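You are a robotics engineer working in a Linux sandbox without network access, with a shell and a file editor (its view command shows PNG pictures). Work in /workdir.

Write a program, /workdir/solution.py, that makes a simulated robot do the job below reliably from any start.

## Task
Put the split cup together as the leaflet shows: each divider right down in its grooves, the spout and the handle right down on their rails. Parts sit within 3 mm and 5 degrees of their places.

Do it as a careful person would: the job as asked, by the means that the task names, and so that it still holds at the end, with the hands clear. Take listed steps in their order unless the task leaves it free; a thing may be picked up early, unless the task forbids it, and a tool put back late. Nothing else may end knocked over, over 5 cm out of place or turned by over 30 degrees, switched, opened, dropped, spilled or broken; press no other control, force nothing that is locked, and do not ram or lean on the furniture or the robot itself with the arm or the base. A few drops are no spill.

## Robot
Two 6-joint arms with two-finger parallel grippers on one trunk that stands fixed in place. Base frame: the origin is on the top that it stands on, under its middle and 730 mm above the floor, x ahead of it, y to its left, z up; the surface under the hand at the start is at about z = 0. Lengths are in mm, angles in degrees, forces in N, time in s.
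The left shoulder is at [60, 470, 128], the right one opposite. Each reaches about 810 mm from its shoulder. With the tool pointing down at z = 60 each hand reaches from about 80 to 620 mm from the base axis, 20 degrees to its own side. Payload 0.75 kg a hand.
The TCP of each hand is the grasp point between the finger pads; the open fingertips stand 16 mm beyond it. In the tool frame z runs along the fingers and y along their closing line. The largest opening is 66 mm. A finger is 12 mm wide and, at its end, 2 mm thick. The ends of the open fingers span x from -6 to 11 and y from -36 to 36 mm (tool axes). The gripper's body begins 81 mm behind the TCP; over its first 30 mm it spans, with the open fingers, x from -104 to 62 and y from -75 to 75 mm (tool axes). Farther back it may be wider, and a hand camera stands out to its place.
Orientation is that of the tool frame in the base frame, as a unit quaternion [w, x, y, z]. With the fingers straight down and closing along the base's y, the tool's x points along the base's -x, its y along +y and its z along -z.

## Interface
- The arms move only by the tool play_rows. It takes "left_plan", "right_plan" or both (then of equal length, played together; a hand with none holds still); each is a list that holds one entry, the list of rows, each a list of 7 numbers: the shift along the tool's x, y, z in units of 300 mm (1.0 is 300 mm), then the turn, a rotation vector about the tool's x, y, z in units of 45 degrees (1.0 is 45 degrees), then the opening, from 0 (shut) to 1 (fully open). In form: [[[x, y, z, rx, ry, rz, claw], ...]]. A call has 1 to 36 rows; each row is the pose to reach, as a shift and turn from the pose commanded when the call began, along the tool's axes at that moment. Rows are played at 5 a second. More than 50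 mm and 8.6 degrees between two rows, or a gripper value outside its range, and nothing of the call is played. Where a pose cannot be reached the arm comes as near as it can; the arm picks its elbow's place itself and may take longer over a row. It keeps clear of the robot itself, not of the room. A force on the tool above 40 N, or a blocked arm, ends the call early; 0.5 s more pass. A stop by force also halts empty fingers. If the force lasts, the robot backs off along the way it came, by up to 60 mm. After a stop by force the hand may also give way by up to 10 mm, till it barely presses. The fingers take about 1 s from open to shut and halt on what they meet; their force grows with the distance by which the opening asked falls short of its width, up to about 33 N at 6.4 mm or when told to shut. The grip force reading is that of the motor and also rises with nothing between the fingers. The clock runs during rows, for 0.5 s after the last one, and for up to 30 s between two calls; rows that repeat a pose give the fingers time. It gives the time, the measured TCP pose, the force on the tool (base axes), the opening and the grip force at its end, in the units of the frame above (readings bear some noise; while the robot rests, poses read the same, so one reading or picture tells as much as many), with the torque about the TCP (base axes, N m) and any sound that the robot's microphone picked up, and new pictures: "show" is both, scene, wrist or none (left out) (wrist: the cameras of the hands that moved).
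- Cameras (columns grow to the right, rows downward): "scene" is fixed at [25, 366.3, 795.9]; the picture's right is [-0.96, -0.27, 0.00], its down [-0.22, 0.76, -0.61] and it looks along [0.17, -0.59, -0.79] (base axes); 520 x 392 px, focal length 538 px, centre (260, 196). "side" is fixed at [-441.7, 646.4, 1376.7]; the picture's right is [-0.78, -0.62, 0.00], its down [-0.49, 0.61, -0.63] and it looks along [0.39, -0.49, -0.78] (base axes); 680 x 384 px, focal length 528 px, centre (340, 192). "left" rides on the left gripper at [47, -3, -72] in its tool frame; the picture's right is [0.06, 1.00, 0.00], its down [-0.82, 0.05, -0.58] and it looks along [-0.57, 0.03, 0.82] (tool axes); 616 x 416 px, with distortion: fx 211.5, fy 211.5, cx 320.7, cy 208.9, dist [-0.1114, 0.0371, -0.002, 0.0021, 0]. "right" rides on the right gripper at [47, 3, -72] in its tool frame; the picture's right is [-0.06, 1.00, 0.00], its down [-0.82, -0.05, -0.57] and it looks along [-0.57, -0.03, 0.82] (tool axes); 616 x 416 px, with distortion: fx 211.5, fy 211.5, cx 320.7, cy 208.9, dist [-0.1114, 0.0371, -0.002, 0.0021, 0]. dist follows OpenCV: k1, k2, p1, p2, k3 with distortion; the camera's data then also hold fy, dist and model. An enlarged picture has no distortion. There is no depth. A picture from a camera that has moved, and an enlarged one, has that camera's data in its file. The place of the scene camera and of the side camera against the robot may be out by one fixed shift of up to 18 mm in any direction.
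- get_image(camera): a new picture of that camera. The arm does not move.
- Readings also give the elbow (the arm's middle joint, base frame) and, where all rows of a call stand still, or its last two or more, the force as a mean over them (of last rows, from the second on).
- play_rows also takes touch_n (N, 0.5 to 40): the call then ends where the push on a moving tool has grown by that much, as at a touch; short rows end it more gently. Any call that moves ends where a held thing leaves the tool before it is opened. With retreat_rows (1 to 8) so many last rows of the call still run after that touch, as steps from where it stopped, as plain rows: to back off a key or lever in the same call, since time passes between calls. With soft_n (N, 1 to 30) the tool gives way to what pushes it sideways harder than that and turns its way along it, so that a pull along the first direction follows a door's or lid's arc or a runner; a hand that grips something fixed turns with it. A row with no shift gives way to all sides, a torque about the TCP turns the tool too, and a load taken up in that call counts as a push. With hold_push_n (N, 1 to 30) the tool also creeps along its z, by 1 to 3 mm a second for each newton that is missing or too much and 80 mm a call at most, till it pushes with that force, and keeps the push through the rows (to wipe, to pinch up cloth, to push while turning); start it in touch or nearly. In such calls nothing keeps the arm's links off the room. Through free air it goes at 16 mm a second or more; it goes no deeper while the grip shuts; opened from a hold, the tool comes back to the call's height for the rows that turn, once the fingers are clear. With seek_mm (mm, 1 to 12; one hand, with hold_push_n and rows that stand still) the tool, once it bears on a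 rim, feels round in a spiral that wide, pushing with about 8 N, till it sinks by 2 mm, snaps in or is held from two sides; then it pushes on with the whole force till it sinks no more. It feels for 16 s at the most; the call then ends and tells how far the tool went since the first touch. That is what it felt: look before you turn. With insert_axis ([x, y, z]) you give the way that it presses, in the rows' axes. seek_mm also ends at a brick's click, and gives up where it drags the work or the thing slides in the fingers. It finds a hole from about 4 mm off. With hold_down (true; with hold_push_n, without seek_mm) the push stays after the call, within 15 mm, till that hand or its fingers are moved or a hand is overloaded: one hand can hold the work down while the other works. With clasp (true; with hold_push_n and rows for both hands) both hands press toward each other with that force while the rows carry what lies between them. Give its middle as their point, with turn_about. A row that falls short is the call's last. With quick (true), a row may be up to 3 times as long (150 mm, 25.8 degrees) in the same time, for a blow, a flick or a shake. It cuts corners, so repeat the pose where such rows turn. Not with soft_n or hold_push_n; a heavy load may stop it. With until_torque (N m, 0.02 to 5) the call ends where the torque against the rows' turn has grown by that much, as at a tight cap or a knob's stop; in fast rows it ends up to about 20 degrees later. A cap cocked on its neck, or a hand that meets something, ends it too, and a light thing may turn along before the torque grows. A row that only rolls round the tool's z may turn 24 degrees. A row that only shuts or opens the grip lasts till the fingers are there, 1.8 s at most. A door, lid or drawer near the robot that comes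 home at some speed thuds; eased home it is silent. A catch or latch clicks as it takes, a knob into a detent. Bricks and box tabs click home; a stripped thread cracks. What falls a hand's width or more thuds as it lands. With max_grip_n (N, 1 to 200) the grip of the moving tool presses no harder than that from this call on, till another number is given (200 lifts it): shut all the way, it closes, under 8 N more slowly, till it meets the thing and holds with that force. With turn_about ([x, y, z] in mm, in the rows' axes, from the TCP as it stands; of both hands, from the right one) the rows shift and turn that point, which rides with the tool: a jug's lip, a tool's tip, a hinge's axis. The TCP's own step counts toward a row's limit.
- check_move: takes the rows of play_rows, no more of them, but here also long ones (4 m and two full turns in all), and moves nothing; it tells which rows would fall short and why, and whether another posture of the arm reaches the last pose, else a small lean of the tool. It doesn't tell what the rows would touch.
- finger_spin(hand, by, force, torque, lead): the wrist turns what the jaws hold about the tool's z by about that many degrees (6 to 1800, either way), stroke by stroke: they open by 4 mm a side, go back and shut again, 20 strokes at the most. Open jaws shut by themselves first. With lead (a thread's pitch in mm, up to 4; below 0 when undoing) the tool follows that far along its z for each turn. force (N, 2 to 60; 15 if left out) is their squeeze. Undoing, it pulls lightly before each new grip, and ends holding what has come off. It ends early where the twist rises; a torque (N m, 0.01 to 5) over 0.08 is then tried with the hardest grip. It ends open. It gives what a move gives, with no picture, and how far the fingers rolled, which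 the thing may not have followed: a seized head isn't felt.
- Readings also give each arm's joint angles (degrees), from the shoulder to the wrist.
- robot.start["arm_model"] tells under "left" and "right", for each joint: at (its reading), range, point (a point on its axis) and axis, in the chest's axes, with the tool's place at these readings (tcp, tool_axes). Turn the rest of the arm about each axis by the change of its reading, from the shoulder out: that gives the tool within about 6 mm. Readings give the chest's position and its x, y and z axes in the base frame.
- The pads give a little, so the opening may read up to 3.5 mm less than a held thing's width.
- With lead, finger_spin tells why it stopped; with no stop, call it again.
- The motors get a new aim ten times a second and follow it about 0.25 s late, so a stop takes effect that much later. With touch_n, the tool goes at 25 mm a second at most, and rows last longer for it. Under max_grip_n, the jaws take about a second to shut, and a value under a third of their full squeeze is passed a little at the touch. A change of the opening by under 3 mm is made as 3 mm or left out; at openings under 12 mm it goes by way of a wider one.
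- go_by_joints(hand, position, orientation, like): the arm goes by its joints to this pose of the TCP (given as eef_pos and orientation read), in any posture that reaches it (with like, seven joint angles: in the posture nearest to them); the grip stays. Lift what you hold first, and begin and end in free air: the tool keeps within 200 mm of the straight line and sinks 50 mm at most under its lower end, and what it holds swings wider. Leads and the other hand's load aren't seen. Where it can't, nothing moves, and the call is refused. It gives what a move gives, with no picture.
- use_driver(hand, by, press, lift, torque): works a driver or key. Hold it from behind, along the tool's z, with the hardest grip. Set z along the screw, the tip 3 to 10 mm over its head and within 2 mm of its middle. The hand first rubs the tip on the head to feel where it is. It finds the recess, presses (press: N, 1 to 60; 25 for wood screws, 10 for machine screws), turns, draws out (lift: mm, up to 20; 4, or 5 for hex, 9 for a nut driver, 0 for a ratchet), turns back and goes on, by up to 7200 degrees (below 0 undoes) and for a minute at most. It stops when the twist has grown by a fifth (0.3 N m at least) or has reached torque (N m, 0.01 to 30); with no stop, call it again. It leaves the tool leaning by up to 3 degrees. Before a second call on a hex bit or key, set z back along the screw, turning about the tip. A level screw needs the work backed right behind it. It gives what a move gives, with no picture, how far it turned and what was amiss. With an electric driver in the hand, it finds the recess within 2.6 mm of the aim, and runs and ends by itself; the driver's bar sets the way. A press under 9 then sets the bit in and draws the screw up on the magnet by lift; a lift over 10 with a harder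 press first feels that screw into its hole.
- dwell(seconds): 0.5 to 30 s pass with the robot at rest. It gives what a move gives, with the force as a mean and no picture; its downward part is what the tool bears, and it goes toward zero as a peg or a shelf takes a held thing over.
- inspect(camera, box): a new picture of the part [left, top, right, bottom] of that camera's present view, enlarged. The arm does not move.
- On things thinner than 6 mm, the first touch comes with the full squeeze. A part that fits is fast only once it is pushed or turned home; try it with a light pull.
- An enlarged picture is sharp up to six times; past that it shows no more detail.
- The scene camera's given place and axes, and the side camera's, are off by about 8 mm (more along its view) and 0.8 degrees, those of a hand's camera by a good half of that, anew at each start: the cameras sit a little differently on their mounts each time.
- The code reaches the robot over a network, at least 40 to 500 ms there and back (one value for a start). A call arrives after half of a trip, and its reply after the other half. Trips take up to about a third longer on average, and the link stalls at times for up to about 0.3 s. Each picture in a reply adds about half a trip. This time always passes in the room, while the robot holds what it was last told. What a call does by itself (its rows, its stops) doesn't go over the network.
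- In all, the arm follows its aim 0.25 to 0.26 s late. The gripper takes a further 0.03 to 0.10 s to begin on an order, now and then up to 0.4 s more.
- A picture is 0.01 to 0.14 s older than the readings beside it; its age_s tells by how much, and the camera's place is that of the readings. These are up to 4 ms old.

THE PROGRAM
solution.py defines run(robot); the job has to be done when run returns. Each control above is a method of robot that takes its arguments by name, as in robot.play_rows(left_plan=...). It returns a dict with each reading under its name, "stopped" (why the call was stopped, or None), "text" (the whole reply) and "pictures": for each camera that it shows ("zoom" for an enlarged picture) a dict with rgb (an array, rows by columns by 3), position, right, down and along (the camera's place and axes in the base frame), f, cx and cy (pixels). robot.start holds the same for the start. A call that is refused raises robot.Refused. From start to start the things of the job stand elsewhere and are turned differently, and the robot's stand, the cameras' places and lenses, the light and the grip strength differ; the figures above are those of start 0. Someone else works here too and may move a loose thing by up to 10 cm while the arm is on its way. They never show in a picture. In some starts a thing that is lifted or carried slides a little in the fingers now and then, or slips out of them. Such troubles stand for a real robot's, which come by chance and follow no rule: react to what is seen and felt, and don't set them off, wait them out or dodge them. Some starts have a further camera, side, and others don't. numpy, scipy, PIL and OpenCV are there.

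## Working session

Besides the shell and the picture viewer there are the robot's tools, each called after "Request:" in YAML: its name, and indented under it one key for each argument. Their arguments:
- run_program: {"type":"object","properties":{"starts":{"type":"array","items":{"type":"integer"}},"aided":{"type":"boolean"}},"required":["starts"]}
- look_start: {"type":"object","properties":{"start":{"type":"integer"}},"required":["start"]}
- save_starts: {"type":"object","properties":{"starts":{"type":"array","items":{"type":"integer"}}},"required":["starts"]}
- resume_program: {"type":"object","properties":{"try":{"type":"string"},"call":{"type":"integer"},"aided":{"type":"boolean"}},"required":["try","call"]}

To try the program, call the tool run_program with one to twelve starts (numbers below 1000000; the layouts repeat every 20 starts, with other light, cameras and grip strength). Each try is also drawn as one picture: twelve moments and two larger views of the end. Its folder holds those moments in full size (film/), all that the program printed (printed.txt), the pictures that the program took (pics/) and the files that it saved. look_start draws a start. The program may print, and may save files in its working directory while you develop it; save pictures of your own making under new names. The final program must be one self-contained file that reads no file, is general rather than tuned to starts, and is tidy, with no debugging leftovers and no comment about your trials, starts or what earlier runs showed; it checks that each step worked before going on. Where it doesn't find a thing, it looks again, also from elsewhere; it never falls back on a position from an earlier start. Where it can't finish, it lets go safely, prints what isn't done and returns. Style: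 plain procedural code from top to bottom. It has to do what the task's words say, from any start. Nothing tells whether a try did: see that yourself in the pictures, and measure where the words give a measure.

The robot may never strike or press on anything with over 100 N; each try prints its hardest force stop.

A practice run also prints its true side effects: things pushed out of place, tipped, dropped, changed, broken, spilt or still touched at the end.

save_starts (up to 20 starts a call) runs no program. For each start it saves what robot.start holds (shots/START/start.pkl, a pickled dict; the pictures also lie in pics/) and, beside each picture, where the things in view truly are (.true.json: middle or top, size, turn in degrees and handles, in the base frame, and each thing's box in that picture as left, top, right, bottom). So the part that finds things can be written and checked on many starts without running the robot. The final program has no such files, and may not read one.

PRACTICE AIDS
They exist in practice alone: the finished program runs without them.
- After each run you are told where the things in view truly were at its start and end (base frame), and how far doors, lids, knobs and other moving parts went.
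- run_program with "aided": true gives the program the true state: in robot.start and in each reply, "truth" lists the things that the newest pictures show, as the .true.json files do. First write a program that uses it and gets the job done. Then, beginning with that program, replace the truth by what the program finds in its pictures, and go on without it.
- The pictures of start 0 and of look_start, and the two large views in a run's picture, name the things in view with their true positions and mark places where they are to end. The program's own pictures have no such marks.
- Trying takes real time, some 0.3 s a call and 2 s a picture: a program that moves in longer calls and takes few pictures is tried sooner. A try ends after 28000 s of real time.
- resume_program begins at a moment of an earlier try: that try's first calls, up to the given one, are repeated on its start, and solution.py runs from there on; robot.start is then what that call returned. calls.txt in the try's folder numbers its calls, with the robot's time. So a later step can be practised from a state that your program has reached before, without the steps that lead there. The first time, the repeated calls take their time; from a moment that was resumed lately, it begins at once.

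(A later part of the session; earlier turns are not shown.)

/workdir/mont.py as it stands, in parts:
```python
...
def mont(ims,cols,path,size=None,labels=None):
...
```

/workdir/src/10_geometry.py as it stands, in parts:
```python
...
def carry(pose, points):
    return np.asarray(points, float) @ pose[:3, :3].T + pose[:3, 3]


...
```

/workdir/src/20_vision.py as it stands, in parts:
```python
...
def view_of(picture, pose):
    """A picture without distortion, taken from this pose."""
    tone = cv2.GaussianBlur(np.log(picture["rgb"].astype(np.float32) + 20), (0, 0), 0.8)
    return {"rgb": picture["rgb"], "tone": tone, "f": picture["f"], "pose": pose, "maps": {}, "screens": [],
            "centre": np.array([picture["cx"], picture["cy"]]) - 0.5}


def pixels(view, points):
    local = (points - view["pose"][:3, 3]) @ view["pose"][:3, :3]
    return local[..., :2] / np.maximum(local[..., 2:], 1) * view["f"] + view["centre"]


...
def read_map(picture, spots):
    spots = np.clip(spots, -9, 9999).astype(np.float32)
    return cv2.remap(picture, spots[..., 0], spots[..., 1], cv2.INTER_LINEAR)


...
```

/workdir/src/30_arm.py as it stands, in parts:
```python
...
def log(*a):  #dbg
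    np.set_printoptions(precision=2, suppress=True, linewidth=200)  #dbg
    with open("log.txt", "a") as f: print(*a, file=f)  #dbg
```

```bash
cd /workdir && cat src/20_vision.py src/30_arm.py
```

```text
# ---------------------------------------------------------------- fitting shapes to pictures

def view_of(picture, pose):
    """A picture without distortion, taken from this pose."""
    tone = cv2.GaussianBlur(np.log(picture["rgb"].astype(np.float32) + 20), (0, 0), 0.8)
    return {"rgb": picture["rgb"], "tone": tone, "f": picture["f"], "pose": pose, "maps": {}, "screens": [],
            "centre": np.array([picture["cx"], picture["cy"]]) - 0.5}


def pixels(view, points):
    local = (points - view["pose"][:3, 3]) @ view["pose"][:3, :3]
    return local[..., :2] / np.maximum(local[..., 2:], 1) * view["f"] + view["centre"]


def within(view, spots):
    return ((spots > 3) & (spots < np.array(view["rgb"].shape[1::-1]) - 4)).all(-1)


def read_map(picture, spots):
    spots = np.clip(spots, -9, 9999).astype(np.float32)
    return cv2.remap(picture, spots[..., 0], spots[..., 1], cv2.INTER_LINEAR)


def hidden(screens, eye, points):
    """Which points lie behind any of the screens, a list of (shape, pose)."""
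    covered = np.zeros(len(points), bool)
    for form, pose in screens:
        back = inv(pose)
        start, planes = carry(back, eye), form["planes"]
        rays = carry(back, points) - start
        slopes = (rays @ planes[..., :3].reshape(-1, 3).T).reshape(len(rays), *planes.shape[:2]) + 1e-9
        cuts = -(planes[..., :3] @ start + planes[..., 3] + 0.02) / slopes
        enter, leave = np.where(slopes < 0, cuts, 0).max(2), np.where(slopes > 0, cuts, 1).min(2)
        covered |= ((enter < leave) & (enter < 1 - 0.5 / norm(rays, axis=1, keepdims=True))).any(1)
    return covered


def edges_in_view(form, pose, view):
    edges = form["edges"]
    eye = view["pose"][:3, 3]
    towards = unit(carry(inv(pose), eye) - edges[:, 0])
    edges = edges[((towards[:, None] * edges[:, 2:4]).sum(2).max(1) > 0.02) & (abs((towards * edges[:, 1]).sum(1)) < 0.97)]
    return edges[~hidden([(form, pose)] + view["screens"], eye, carry(pose, edges[:, 0]))]


def edge_map(view, blur):
    """The picture's edges as a blurred field of doubled directions."""
    if blur not in view["maps"]:
        dx, dy = (cv2.Sobel(view["tone"], -1, *order) / 8 for order in ((1, 0), (0, 1)))
        xx, yy, xy = (dx * dx).mean(2), (dy * dy).mean(2), (dx * dy).mean(2)
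        field = np.dstack([yy - xx, -2 * xy]) / (xx + yy + 0.03 ** 2)[..., None]
        view["maps"][blur] = cv2.GaussianBlur(field, (0, 0), blur)
    return view["maps"][blur]


def edge_scores(edges, poses, view, blur):
    """For many poses at once: how well these edges lie on edges of the picture."""
    edges = edges[::len(edges) // 150 + 1]
    axes = poses[:, :3, :3].transpose(0, 2, 1)
    points = edges[:, 0] @ axes + poses[:, None, :3, 3]
    spots = pixels(view, points)
    run = unit(pixels(view, points + edges[:, 1] @ axes) - spots)
    field = read_map(edge_map(view, blur), spots)
    return (field[..., 0] * (run[..., 0] ** 2 - run[..., 1] ** 2) + 2 * field[..., 1] * run[..., 0] * run[..., 1]).mean(1)


def find_edges(view, spots, across, bright, reach):
    """Looks across each expected edge; gives the distance to the likeliest real edge and its weight."""
    steps = np.arange(-reach - 2, reach + 3)
    line = spots[:, None] + steps[:, None] * across[:, None]
    profile = sum(read_map(view["tone"], line + k * across[:, None, ::-1] * [1, -1]) for k in (-2, 0, 2)) / 3
    slope = (profile[:, 2:] - profile[:, :-2]) / 2
    size = np.sqrt((slope ** 2).mean(2))
    before, here, after = size[:, :-2], size[:, 1:-1], size[:, 2:]
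    peak = (here >= before) & (here > after) & (here > 0.012) & (slope[:, 1:-1].sum(2) * bright[:, None] >= 0)
    distance = steps[2:-2] + peak * 0.5 * (before - after) / np.minimum(before - 2 * here + after, -1e-9)
    best = np.arange(len(spots)), (peak * np.minimum(here, 0.1) ** 0.7 * np.exp(-1.4 * (distance / reach) ** 2)).argmax(1)
    return distance[best], np.minimum(here[best] / 0.05, 1) * peak[best]


def refine(form, pose, views, doubt, reaches, shown=None):
    """Moves the pose till the shape's edges lie on the pictures' edges. doubt: mm and degrees on each world axis.

    Gives the pose and the share of the expected edge points that were found.
    """
    shown = shown or [edges_in_view(form, pose, view) for view in views]
    start, found, expected = pose, 0, 0
    for reach in reaches:
        centre = carry(pose, form["middle"])
        stiffness = np.diag(1 / np.square(doubt, dtype=float))
        pull = stiffness @ offset(pose, start, form["middle"])
        found = expected = 0
        for view, edges in zip(views, shown):
            edges = edges[within(view, pixels(view, carry(pose, edges[:, 0])))]
            if len(edges) == 0:
                continue
            points = carry(pose, edges[:, 0])
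            spots = pixels(view, points)
            across = unit(pixels(view, points + 0.1 * edges[:, 1] @ pose[:3, :3].T) - spots)[:, ::-1] * [-1, 1]
            slope = np.stack([((pixels(view, points + 0.01 * axis) - spots) * across).sum(1) * 100 for axis in np.eye(3)], 1)
            distance, weight = find_edges(view, spots, across, (slope * (edges[:, 4] @ pose[:3, :3].T)).sum(1), reach)
            found, expected = found + ((abs(distance) < 1.2) & (weight > 0)).sum(), expected + len(edges)
            rows = np.c_[slope, np.radians(np.cross(points - centre, slope))]
            weighted = rows.T * weight / (1 + (4 * distance / reach) ** 2)
            stiffness, pull = stiffness + weighted @ rows, pull + weighted @ distance
        pose = twist(np.linalg.solve(stiffness, pull), centre) @ pose
    return pose, found / max(expected, 40)


def scatter(pose, doubt, centre, count):
    steps = CHANCE.normal(size=(count, 6)) * doubt
    steps[0] = 0
    return twist(steps, centre) @ pose


def fit(form, guesses, views, doubt, blurs=(4, 2), tries=8, lead=None):
    """The best pose near some guesses of like turn: they are sifted, bred and refined. lead: the edges to sift by."""
    shown = [edges_in_view(form, guesses[0], view) for view in views]
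    sift = [(edges if lead is None else lead, view) for edges, view in zip(shown, views) if len(edges)]
    if not sift:
        return guesses[0], 0
    middle = sift[0][0][:, 0].mean(0)
    size = norm(sift[0][0][:, 0] - middle, axis=1).mean()
    per_pixel = min(norm(view["pose"][:3, 3] - carry(guesses[0], middle)) / view["f"] for view in views)
    poses = guesses
    for blur in np.repeat(blurs, 2):
        scores = sum(edge_scores(edges, poses, view, blur) for edges, view in sift)
        step = np.minimum(doubt, 0.6 * blur * per_pixel * np.repeat([1, np.degrees(1 / size)], 3))
        best = poses[np.argsort(-scores)[:40]]
        poses = np.concatenate([scatter(pose, step, carry(pose, middle), 20) for pose in best])
    starts = [guesses[0]] + list(best[::len(best) // tries + 1])
    pose = max((refine(form, pose, views, doubt, (8, 6, 5, 4, 3), shown) for pose in starts), key=lambda result: result[1])[0]
    return refine(form, pose, views, doubt, (5, 4, 3, 3, 3))


# ---------------------------------------------------------------- the arms

LOW = np.array([-170, -88, 14, -110, 16, -168])
HIGH = np.array([170, 76, 158, 110, 120, 168])
SAG = np.array([0, 0.16, 0.15, 0.9, 0.5, 0])                 # degrees a joint gives for each N m
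STICK = np.array([0.27, 0.6, 0.5, 0.17, 0.15, 0.3])          # degrees a joint trails its order


def chain(arm, angles, true=True):
    """The frames of the six joints and of the tool."""
    pose, frames = frame(arm["shoulder"] + true * arm["errors"][6:9]), []
    for axis, angle, length in zip("zyyzyz", angles, arm["links"]):
        frames.append(pose @ turn(axis, angle))
        pose = frames[-1] @ shift(0, 0, length)
    return frames + [pose]


def angles_for(arm, pose, true=True):
    """The joint angles that give this tool pose, or None where the arm is too short."""
    upper, fore, hand = arm["links"][[1, 2, 5]]
    wrist = carry(pose, (0, 0, -hand)) - arm["shoulder"] - true * arm["errors"][6:9]
    cosine = (wrist @ wrist - upper ** 2 - fore ** 2) / (2 * upper * fore)
    if abs(cosine) >= 1:
        return None
    bend = np.arccos(cosine)
    lean = np.arctan2(norm(wrist[:2]), wrist[2]) - np.arctan2(fore * np.sin(bend), upper + fore * cosine)
    waist, lean, bend = np.degrees([np.arctan2(wrist[1], wrist[0]), lean, bend])
    rest = (turn("z", waist) @ turn("y", lean + bend))[:3, :3].T @ pose[:3, :3]
    roll, pitch, spin = np.arctan2(rest[1, 2], rest[0, 2]), np.arccos(min(rest[2, 2], 1)), np.arctan2(rest[2, 1], -rest[2, 0])
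    return np.r_[waist, lean, bend, np.degrees([roll, pitch, spin])]


def reach(arm, pose):
    """The true joint angles for a pose that lies well within the joints' ranges, else None."""
    angles = angles_for(arm, pose)
    if angles is not None and (angles - arm["errors"][:6] > LOW).all() and (angles - arm["errors"][:6] < HIGH).all():
        return angles
    return None


def jacobian(frames, point):
    """How a point and the tool move for one degree of each joint."""
    axes = np.array([pose[:3, "xyz".index(axis)] for pose, axis in zip(frames, "zyyzyz")])
    levers = point - np.array([pose[:3, 3] for pose in frames[:6]])
    return np.c_[np.radians(np.cross(axes, levers)), axes].T


def sag(arm, angles):
    """How far the joints sink under the arm's weight."""
    frames = chain(arm, angles, False)
    masses = ((1, 0.8, carry(frames[1], (0, 0, 150))), (2, 0.8, carry(frames[2], (0, 0, 150))),
              (5, 0.85, carry(frames[6], (-15, 0, -115))))
    return SAG * sum(np.degrees(jacobian(frames, place)[2]) * -9.81e-3 * mass * (np.arange(6) <= joint)
                     for joint, mass, place in masses)


def read_pose(reply, name):
    return frame(reply[name + "_eef_pos"], Rotation.from_quat(np.roll(reply[name + "_orientation"], -1)).as_matrix())


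def take_readings(reply):
    """Joint angles of both arms, sharpened by the finer reading of the tool's place."""
    for arm in ARMS.values():
        name = arm["name"]
        side = -1 if name == "left" else 1
        angles = np.array(reply[name + "_joint angles"])[[0, 1, 3, 4, 5, 6]] * [side, 1, 1, side, 1, side] + [0, 11.3, -11.3, 0, 0, 0]
        frames = chain(arm, angles, False)
        rows = jacobian(frames, frames[6][:3, 3])[:3]
        arm["read"] = angles + rows.T @ np.linalg.solve(rows @ rows.T + 4 * np.eye(3), reply[name + "_eef_pos"] - frames[6][:3, 3])
        arm["width"] = reply[name + "_gripper_width"]
        arm["force"] = np.array(reply[name + "_contact_force"])


def new_arm(start, name):
    points = np.array(start["arm_model"][name]["point"] + [start["arm_model"][name]["tcp"]])
    links = np.array([0, norm(points[3] - points[1]), norm(points[5] - points[3]), 0, 0, norm(points[7] - points[5])])
    return {"name": name, "shoulder": points[1] + start["chest position"], "links": links, "errors": np.zeros(15),
            "mount": inv(read_pose(start, name)) @ camera_pose(start["pictures"][name]), "sightings": [],
            "bias": np.zeros(6), "stick": STICK.copy(), "opening": 66.0, "load": None}


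def joints(arm):
    return arm["read"] + arm["errors"][:6]


def tool(arm):
    return chain(arm, joints(arm))[6]


def eye_in_tool(arm):
    return arm["mount"] @ twist(arm["errors"][9:], (0, 0, 0))


def follow(arm, path, opening=None, rest=0):
    """Plays a path of true joint angles, ordering ahead by the joints' sag and friction. False if it was stopped."""
    arm["opening"] = arm["opening"] if opening is None else float(np.clip(opening, 0, 66))
    before = last = arm["read"]
    slack = arm["order"] - before + sag(arm, before)
    way, orders = np.zeros(6), []
    for angles in np.array(path) - arm["errors"][:6]:
        moving = abs(angles - last) > 0.02
        way = np.where(moving, np.sign(angles - last), way)
        slack = np.where(moving, arm["bias"] + way * arm["stick"], slack)
        last = np.where(moving, angles, last)
        order, earlier = last - sag(arm, last) + slack, orders[-1] if orders else arm["order"]
        step = offset(chain(arm, earlier, False)[6], chain(arm, order, False)[6])
        orders.extend(np.linspace(earlier, order, 2 + int(max(norm(step[:3]) / 45, norm(step[3:]) / 8)))[1:])
    orders += orders[-1:] * rest
    for first in range(0, len(orders), 36):
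        back = inv(chain(arm, arm["order"], False)[6])
        rows = [[*(offset(np.eye(4), back @ chain(arm, order, False)[6]) / [300, 300, 300, 45, 45, 45]).tolist(),
                 arm["opening"] / 66] for order in orders[first:first + 36]]
        reply = ROBOT["is"].play_rows(**{arm["name"] + "_plan": [rows]})
        take_readings(reply)
        arm["order"] = orders[first:first + 36][-1]
        MOVES.append((arm["name"], reply["t"], arm["order"], arm["read"], way, sag(arm, arm["read"]), arm["force"], arm["width"], last))  #dbg
        if reply["stopped"] or "out of reach" in reply["text"]:
            log("STOPPED", reply["stopped"], [l for l in reply["text"].split("\n") if len(l) > 70])  #dbg
            arm["order"] = arm["read"] - sag(arm, arm["read"]) + arm["bias"]
            return False
    way = way * ((arm["read"] - before) * way > 0.08)
    surprise = np.clip((last - arm["read"]) * abs(way), -0.4, 0.4)
    arm["bias"] = np.clip(arm["bias"] + 0.35 * surprise, -STICK, STICK)
    arm["stick"] = np.clip(arm["stick"] + 0.2 * way * surprise, 0.4 * STICK, 1.6 * STICK)
    return True


def eased(start, end, count):
    return [start + (end - start) * (1 - np.cos(np.pi * k / count)) / 2 for k in range(1, count + 1)]


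def swing(arm, start, end):
    """A path that is straight in the joints."""
    length = norm(chain(arm, end)[6][:3, 3] - chain(arm, start)[6][:3, 3])
    return eased(start, end, 2 + int(max(length / 25, abs(end - start).max() / 5)))


def line(arm, start, end, pace=15):
    """A path that is straight for the tool, or None where some of it is out of reach."""
    step = offset(start, end)
    count = 1 + int(max(norm(step[:3]) / pace, norm(step[3:]) / 4) * np.pi / 2)
    path = [angles_for(arm, twist(part, start[:3, 3]) @ start) for part in eased(0 * step, step, count)]
    if any(angles is None for angles in path) or abs(np.diff(path, axis=0)).max(initial=0) > 40:
        return None
    return path


def settle(arm, goal, point=(0, 0, 0), near=0.4, turned=0.5, tries=8):
    """Small steps till a point of the tool is over its goal. The wrist, which sticks least, does the finest part."""
    weights = np.array([1, 1, 0.3, 1.2, 1.2, 1.2])
    for _ in range(tries):
        frames = chain(arm, joints(arm))
        error = offset(frames[6], goal, point)
        if norm(error[:2]) < near and abs(error[2]) < 3 * near and norm(error[3:]) < turned:
            return True
        rows, free = jacobian(frames, carry(frames[6], point)) * weights[:, None], np.ones(6)
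        for least in (0, np.array([0.12, 0.12, 0.12, 0.04, 0.04, 0.08])):
            free = free * (abs(step) > least if np.any(least) else 1)
            step = np.linalg.solve((rows * free).T @ (rows * free) + 0.05 * np.eye(6), (rows * free).T @ (error * weights))
        if not follow(arm, [joints(arm) + step]):
            break
    return False


def calibrate(arm):
    """Joint offsets, the base's shift and the camera's mount, from the places where the camera was found to be."""
    def misfit(errors):
        trial = dict(arm, errors=errors)
        gaps = [offset(chain(trial, read + errors[:6])[6] @ eye_in_tool(trial), seen) for read, seen in arm["sightings"]]
        gaps = np.array(gaps) / [0.5, 0.5, 0.5, 0.15, 0.15, 0.15]
        return np.r_[np.ravel(gaps / (1 + (gaps ** 2).sum(1, keepdims=True) / 40) ** 0.25), errors / ERROR_SIZES]

    arm["errors"] = least_squares(misfit, arm["errors"], max_nfev=12).x


ERROR_SIZES = np.array([1.2, 1.2, 1.5, 2.5, 3, 3, 15, 15, 15, 3, 3, 5, 0.5, 0.5, 0.5])
ARMS, ROBOT = {}, {}


def camera_pose(picture):
    return frame(picture["position"], Rotation.from_matrix(np.c_[picture["right"], picture["down"], picture["along"]]).as_matrix())


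MOVES, PICS = [], []  #dbg
def log(*a):  #dbg
    np.set_printoptions(precision=2, suppress=True, linewidth=200)  #dbg
    with open("log.txt", "a") as f: print(*a, file=f)  #dbg
```

```bash
cd /workdir && cat dev/load.py dev/e4.py mont.py lst.py
```

```text
import glob,os
os.environ.setdefault('OPENBLAS_NUM_THREADS','1')
for _f in sorted(glob.glob('/workdir/src/*.py')): exec(compile(open(_f).read(),_f,'exec'))
from mont import mont
np.set_printoptions(precision=2, suppress=True, linewidth=200)
def camT(z): return frame(z['position'],Rotation.from_matrix(np.c_[z['right'],z['down'],z['along']]).as_matrix())
def draw(view,form,pose,im=None,col=(0,255,0),up=1):
    if im is None: im=cv2.resize(view['rgb'],None,fx=up,fy=up,interpolation=cv2.INTER_CUBIC)
    e=edges_in_view(form,pose,view) if len(form['edges']) else form['cloud'][:,None]
    for x,y in (pixels(view,carry(pose,e[:,0]))+.5)*up-.5:
        if abs(x)<1e4 and abs(y)<1e4: cv2.circle(im,(int(x*16),int(y*16)),11,col,-1,cv2.LINE_AA,4)
    return im
def snap(name,centre,radius,tag):
    robot=ROBOT['is']; pic=robot.start['pictures'][name]
    pose=tool(ARMS[name])@eye_in_tool(ARMS[name]) if name in ARMS else camera_pose(pic)
    l=carry(inv(pose),centre); xy=l[:2]/l[2]+radius/l[2]*np.array([[1,0],[-1,0],[0,1],[0,-1]])
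    k=pic.get('dist',[0,0]); r2=(xy**2).sum(1,keepdims=True); s=xy*(1+k[0]*r2+k[1]*r2**2)*pic['f']+[pic['cx'],pic['cy']]
    size=np.array(pic['rgb'].shape[1::-1]); half=size/2*np.clip((np.ptp(s,axis=0)/size).max(),1/6,1); m=np.clip((s.min(0)+s.max(0))/2,half,size-half)
    r=robot.inspect(camera=name,box=np.r_[m-half,m+half].tolist()); z=r['pictures']['zoom']
    PICS.append(dict(tag=tag,pic=z,pose=pose,cam=name,arms={n:dict(read=a['read'],tool=tool(a),width=a['width']) for n,a in ARMS.items()}))
    return view_of(z,pose)
def aim(arm,target,az,el,dist,roll):
    eye=frame(target)@turn('z',az)@turn('y',-el)@shift(dist,0,0)@turn('y',-90)@turn('z',roll)@turn('y',15)@shift(-47,0,72)
    return eye
def run(robot):
    ROBOT['is']=robot; rng=np.random.default_rng(1)
    for n in('left','right'): ARMS[n]=new_arm(robot.start,n)
    take_readings(robot.start)
    for a in ARMS.values(): a['order']=a['read']-sag(a,a['read'])
    cup=frame(np.array([t['centre'] for t in robot.start['truth'] if t['name']=='split cup'][0])*[1,1,0]+[0,0,11])
    C=cup_shape(); rim=C['edges'][C['edges'][:,0,2]>79.5]; DOWN=turn('y',180)
    def go(a,q): follow(a,swing(a,joints(a),q),rest=2)
    park=lambda a: go(a,reach(a,shift(250,a['shoulder'][1]*.85,300)@DOWN))
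    for a in ARMS.values(): park(a)
    for a in ARMS.values():
        s=np.sign(a['shoulder'][1])
        for az,el,d,roll in((90,75,200,0),(90,50,200,180),(50,55,210,90),(140,55,210,-90),(90,80,190,150),(120,50,230,20)):
            for dr in(0,20,-20,40,-40,60,-60,90,-90):
                q=reach(a,aim(a,carry(cup,(0,0,70)),s*az,el,d,roll+dr))
                if q is not None: break
            else: log('none'); continue
            go(a,q); v=snap(a['name'],carry(cup,(0,0,55)),80,'cal')
            p,ql=fit(C,scatter(cup,[8,8,8,4,4,4] if not a['sightings'] else [4,4,4,1.5,1.5,1.5],v['pose'][:3,3],3000),[v],[15,15,15,6,6,6],blurs=(12,6,3),lead=rim)
            p,ql=max((refine(C,p@turn('z',y),[v],[15,15,15,6,6,6],(8,6,5,4,3,3)) for y in range(-14,15,2)),key=lambda r:r[1])
            seen=cup@inv(p)@v['pose']; log(a['name'],ql,offset(v['pose'],seen))
            if ql>.8: a['sightings'].append((a['read'],seen)); calibrate(a); log('   ',a['errors'])
        base=cup@shift(0,0,190)@turn('x',-s*25)@turn('z',-s*90)@DOWN; pt=carry(inv(base),carry(cup,(0,0,100)))
        go(a,reach(a,base))
        for k in range(3):
            for i in range(3): take_readings(robot.dwell(seconds=.5)); log('dwell',tool(a)[:3,3],a['read'],a['force'])
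            follow(a,[joints(a)+rng.normal(size=6)*.5])
        for k in range(14):
            goal=twist(np.r_[rng.uniform(-3,3,3),rng.uniform(-1,1,3)],base[:3,3])@base; n=len(MOVES)
            ok=settle(a,goal,pt); log('settle',ok,len(MOVES)-n,offset(tool(a),goal,pt))
            if k%3==0:
                for dz in range(2,14,2):
                    g=shift(0,0,-dz)@goal; follow(a,[reach(a,g)]); log('   down',offset(tool(a),g,pt))
        log(a['bias'],a['stick'])
        park(a)
    L,R=ARMS['left'],ARMS['right']; spot=np.array([260,60,230.])
    go(R,reach(R,aim(R,spot+[0,0,40],-100,10,260,180)) if reach(R,aim(R,spot+[0,0,40],-100,10,260,180)) is not None else reach(R,aim(R,spot+[0,0,40],-100,25,260,0)))
    for yaw,op in((-10,66),(80,66),(80,0),(-55,30),(-100,30),(35,10)):
        q=reach(L,frame(spot)@turn('z',yaw)@DOWN)
        if q is None: log('no',yaw); continue
        follow(L,swing(L,joints(L),q),op,rest=6); snap('right',spot+[0,0,25],55,'finger'); snap('right',spot+[0,0,90],140,'gripper')
    pickle.dump((MOVES,PICS,ARMS),open('log.pkl','wb'))
import cv2,numpy as np,pickle
def mont(ims,cols,path,size=None,labels=None):
    w,h=size or (max(i.shape[1] for i in ims),max(i.shape[0] for i in ims))
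    out=[]
    for k,i in enumerate(ims):
        s=min(w/i.shape[1],h/i.shape[0])
        if abs(s-1)>0.02: i=cv2.resize(i,None,fx=s,fy=s,interpolation=cv2.INTER_AREA if s<1 else cv2.INTER_CUBIC)
        c=np.zeros((h,w,3),np.uint8); c[:min(h,i.shape[0]),:min(w,i.shape[1])]=i[:h,:w]
        if labels: cv2.putText(c,str(labels[k]),(4,14),0,0.5,(0,255,0),1)
        out.append(c)
    while len(out)%cols: out.append(out[0]*0)
    cv2.imwrite(path,np.vstack([np.hstack(out[i:i+cols]) for i in range(0,len(out),cols)])[:,:,::-1])
import json,glob,pickle,numpy as np
for s in range(20):
    d=pickle.load(open(f'shots/{s}/start.pkl','rb'))
    th={}
    for f in sorted(glob.glob(f'shots/{s}/pics/*.true.json')):
        for t in json.load(open(f))['things']:
            th[(t['name'],tuple(t['centre']))]=t
    print('--',s,list(d['pictures']),d['left_eef_pos'],d['right_eef_pos'],d['chest position'],d['arm_model']['left']['point'][1],d['arm_model']['right']['point'][1], d['pictures']['scene']['position'], d['pictures']['scene']['f'])
    for k in sorted(th):
        t=th[k]
        if 'coaster' in t['name']: continue
        print('   ',t['name'],t['centre'],t['size'],t['yaw'],t['tilt'],t['foot_top_z'],{a:b for a,b in t.items() if a not in('name','centre','size','yaw','tilt','foot_top_z','box')} or '')
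```

```bash
cd /workdir && cat > t.py <<'E'
exec(open('dev/load.py').read())
M,P,A=pickle.load(open('runs/005_start14/log.pkl','rb'))
g=[p for p in P if p['tag']=='gripper']; f=[p for p in P if p['tag']=='finger']
mont([p['pic']['rgb'] for p in g],3,'v/grip.png')
mont([p['pic']['rgb'] for p in f],3,'v/fing.png')
for p in g: print(p['pic']['rgb'].shape,p['pic']['f'],p['arms']['left']['width'])
print(open('runs/005_start14/calls.txt').read()[:1500])
E
python t.py; ls start0/pics; ls runs/005_start14
```

```text
(417, 616, 3) 345.9 66.0
(417, 616, 3) 346.0 66.0
(417, 616, 3) 346.0 0.0
(417, 616, 3) 345.8 29.9
(417, 616, 3) 345.6 29.9
(417, 616, 3) 345.6 9.9
1 3.7 s play_rows
2 7.1 s play_rows
3 13.6 s play_rows
4 13.7 s inspect
5 22.2 s play_rows
6 23.4 s play_rows
7 23.6 s inspect
8 27.8 s play_rows
9 27.9 s inspect
10 34.4 s play_rows
11 34.5 s inspect
12 42.0 s play_rows
13 42.1 s inspect
14 50.7 s play_rows
15 54.8 s play_rows
16 54.9 s inspect
17 62.0 s play_rows
18 63.1 s dwell
19 64.3 s dwell
20 65.4 s dwell
21 66.2 s play_rows
22 67.4 s dwell
23 68.5 s dwell
24 69.6 s dwell
25 70.5 s play_rows
26 71.6 s dwell
27 72.8 s dwell
28 73.9 s dwell
29 74.7 s play_rows
30 75.6 s play_rows
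31 76.4 s play_rows
32 77.3 s play_rows
33 78.1 s play_rows
34 79.0 s play_rows
35 79.9 s play_rows
36 80.7 s play_rows
37 81.5 s play_rows
38 82.4 s play_rows
39 83.2 s play_rows
40 84.0 s play_rows
41 84.9 s play_rows
42 85.7 s play_rows
43 86.5 s play_rows
44 87.4 s play_rows
45 88.3 s play_rows
46 89.2 s play_rows
47 90.0 s play_rows
48 90.8 s play_rows
49 91.8 s play_rows
50 92.6 s play_rows
51 93.5 s play_rows
52 94.4 s play_rows
53 95.2 s play_rows
54 96.1 s play_rows
55 96.9 s play_rows
56 97.8 s play_rows
57 98.6 s play_rows
58 99.4 s play_rows
59 100.3 s play_rows
60 101.2 s play_rows
61 102.0 s play_rows
62 102.9 s play_rows
63 103.7 s play_rows
64 104.6 s play_rows
65 105.4 s play_rows
66 106.3 s play_rows
67 107.2 s play_rows
68 108.0 s play_rows
69 108.8 s play_rows
70 109.7 s play_rows
71 110.5 s play_rows
72 111.4 s play_rows
73 112.2 s play_rows
74 113.1 s play_rows
75 113.9 s play_rows
76 114.7 s play_rows
77 115.6 s play_rows

000_left.json
000_left.png
000_right.json
000_right.png
000_scene.json
000_scene.png
000_side.json
000_side.png
calls.txt
film
film.png
log.pkl
log.txt
pics
printed.txt
solution.py
```

View /workdir/v/grip.png

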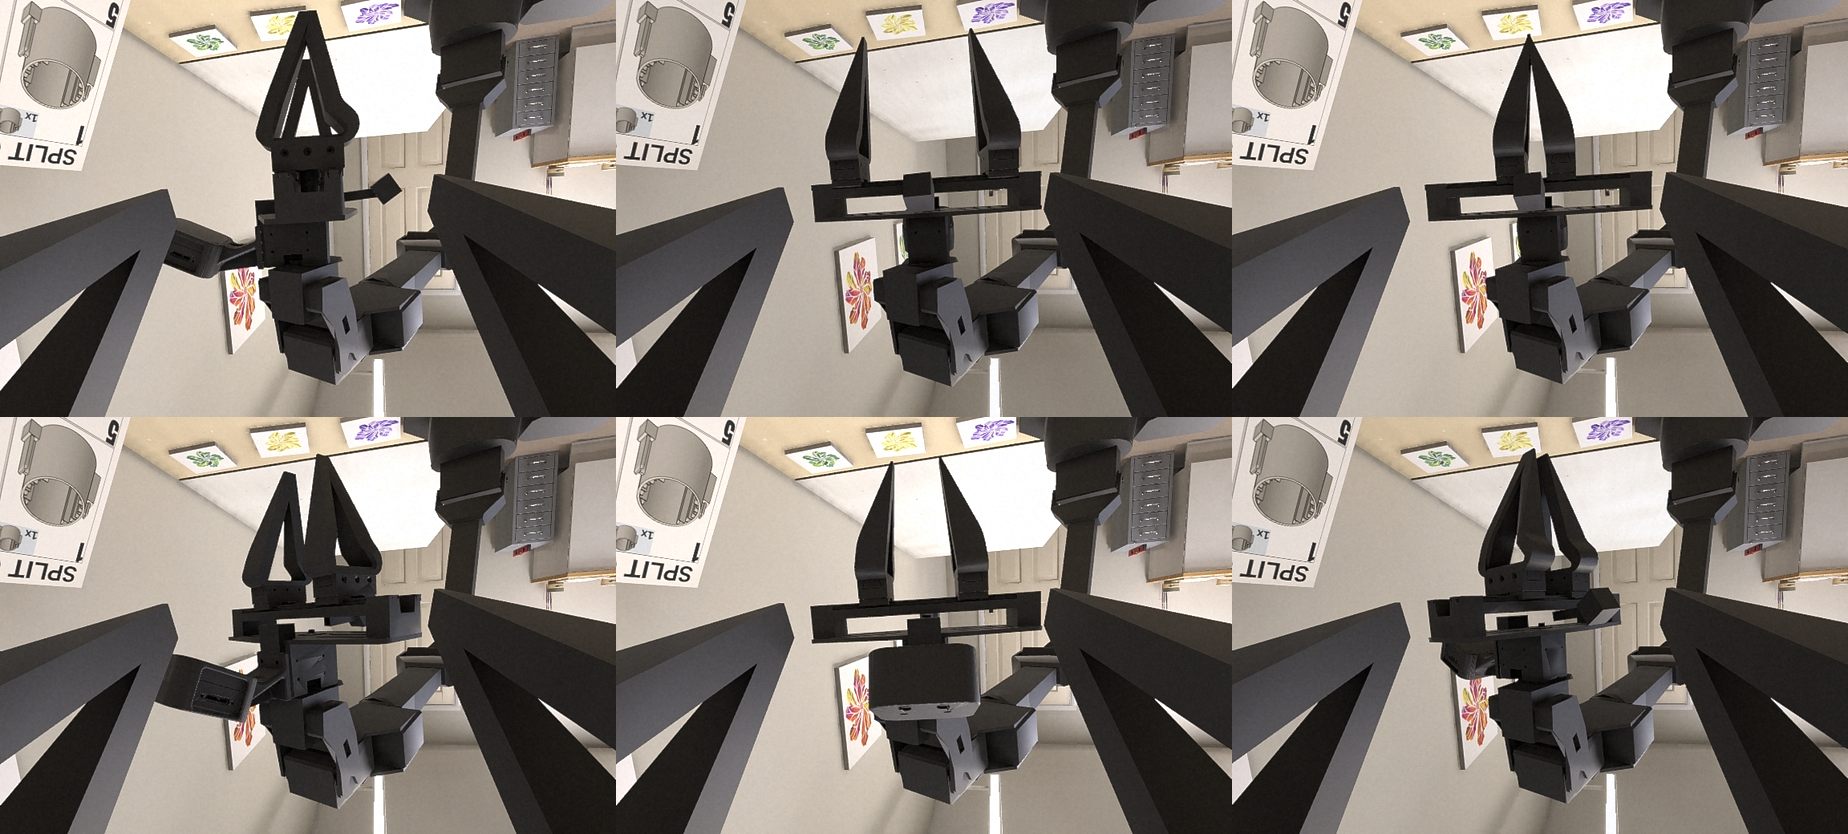

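View /workdir/v/fing.png

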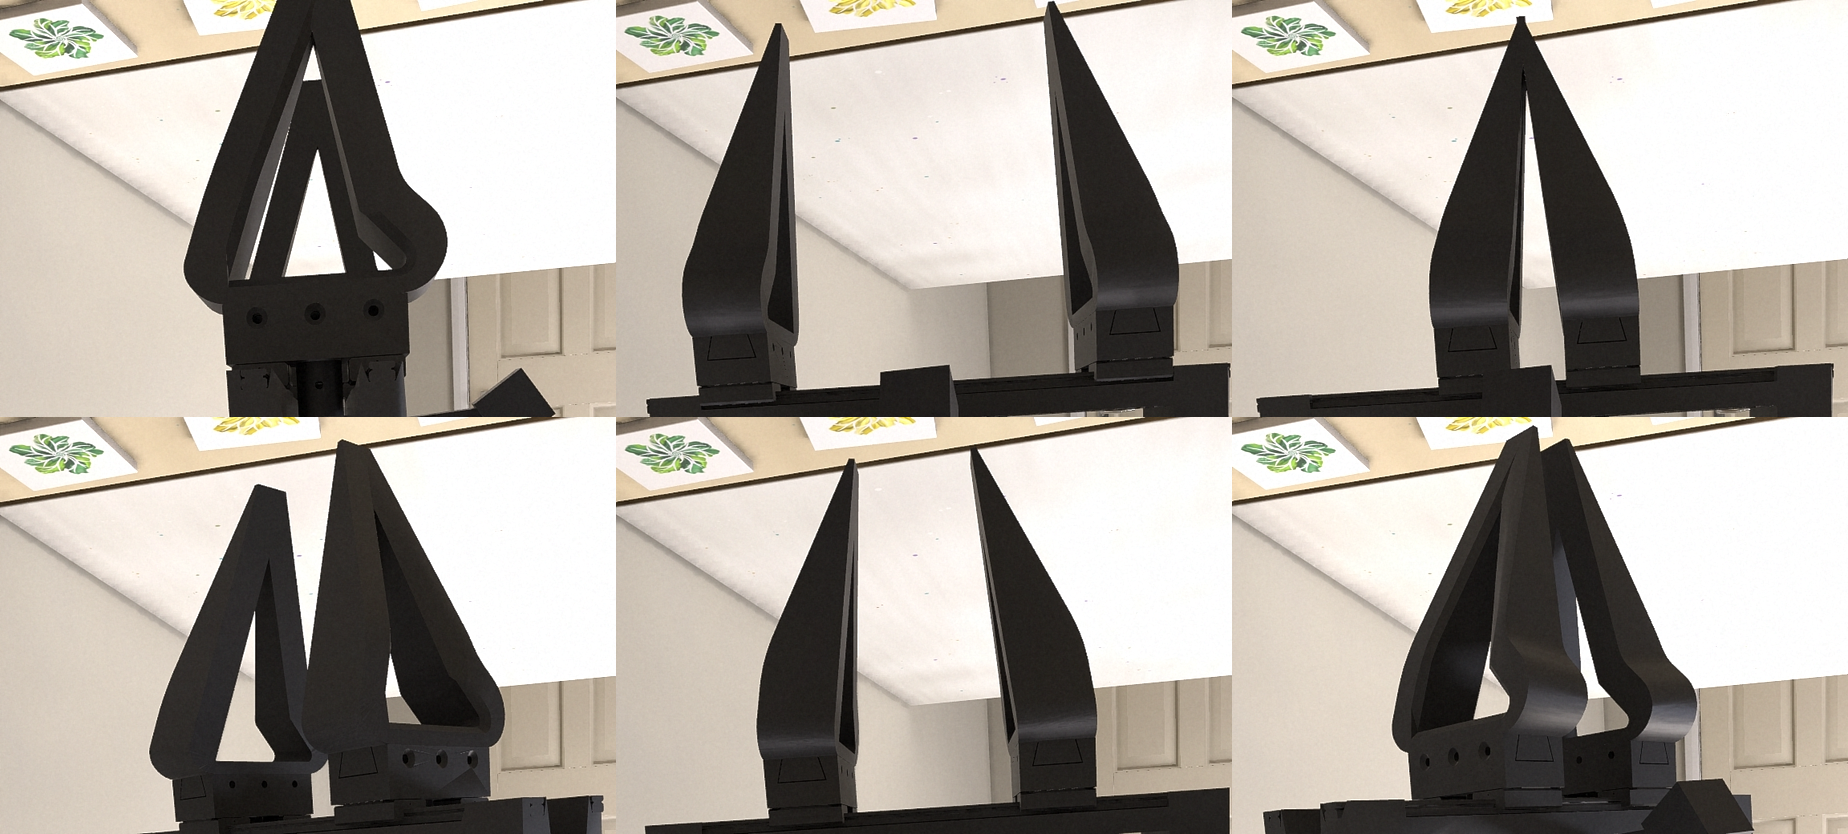

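View /workdir/start0/pics/000_scene.png

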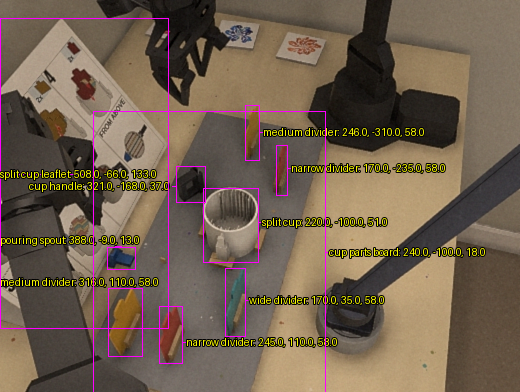

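```bash
cd /workdir && cat > t.py <<'E'
exec(open('dev/load.py').read())
M,P,A=pickle.load(open('runs/005_start14/log.pkl','rb'))
g=[p for p in P if p['tag']=='gripper']; f=[p for p in P if p['tag']=='finger']
def rect(p,org,ux,uy,xr,yr,s=5):
    v=view_of(p['pic'],p['pose']); T=p['arms']['left']['tool']
    xs=np.arange(xr[0],xr[1],1/s); ys=np.arange(yr[0],yr[1],1/s)
    pts=np.array(org)+xs[None,:,None]*np.array(ux)+ys[:,None,None]*np.array(uy)
    sp=pixels(v,carry(T,pts)); im=read_map(v['rgb'],sp)
    im=(255*(im/255.)**.5).astype(np.uint8)
    for x in range(-200,200,10):
        c=(255,0,0) if x==0 else (0,160,0)
        if xr[0]<=x<xr[1]: im[::3,int((x-xr[0])*s)]=c; cv2.putText(im,str(x),(int((x-xr[0])*s),10),0,.35,(0,0,255))
        if yr[0]<=x<yr[1]: im[int((x-yr[0])*s),::3]=c; cv2.putText(im,str(x),(0,int((x-yr[0])*s)),0,.35,(0,0,255))
    return im
for p in f: print(carry(inv(p['arms']['left']['tool']),p['pose'][:3,3]))
mont([rect(f[0],(0,33,0),(1,0,0),(0,0,1),(-60,60),(-90,30)),rect(f[0],(0,-33,0),(1,0,0),(0,0,1),(-60,60),(-90,30)),rect(f[1],(0,0,0),(0,1,0),(0,0,1),(-60,60),(-90,30)),
rect(f[2],(0,0,0),(0,1,0),(0,0,1),(-60,60),(-90,30)),rect(f[4],(0,0,0),(0,1,0),(0,0,1),(-60,60),(-90,30)),rect(g[0],(0,0,0),(1,0,0),(0,0,1),(-130,110),(-220,20),2.5)],3,'v/a.png')
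E
python t.py
```

```text
[   2.44 -246.71  -85.83]
[245.01   2.34 -85.63]
[247.39   7.22 -86.14]
[-171.62 -174.84  -79.86]
[-245.9    -6.01  -82.12]
[ 174.37 -171.29  -84.84]
```

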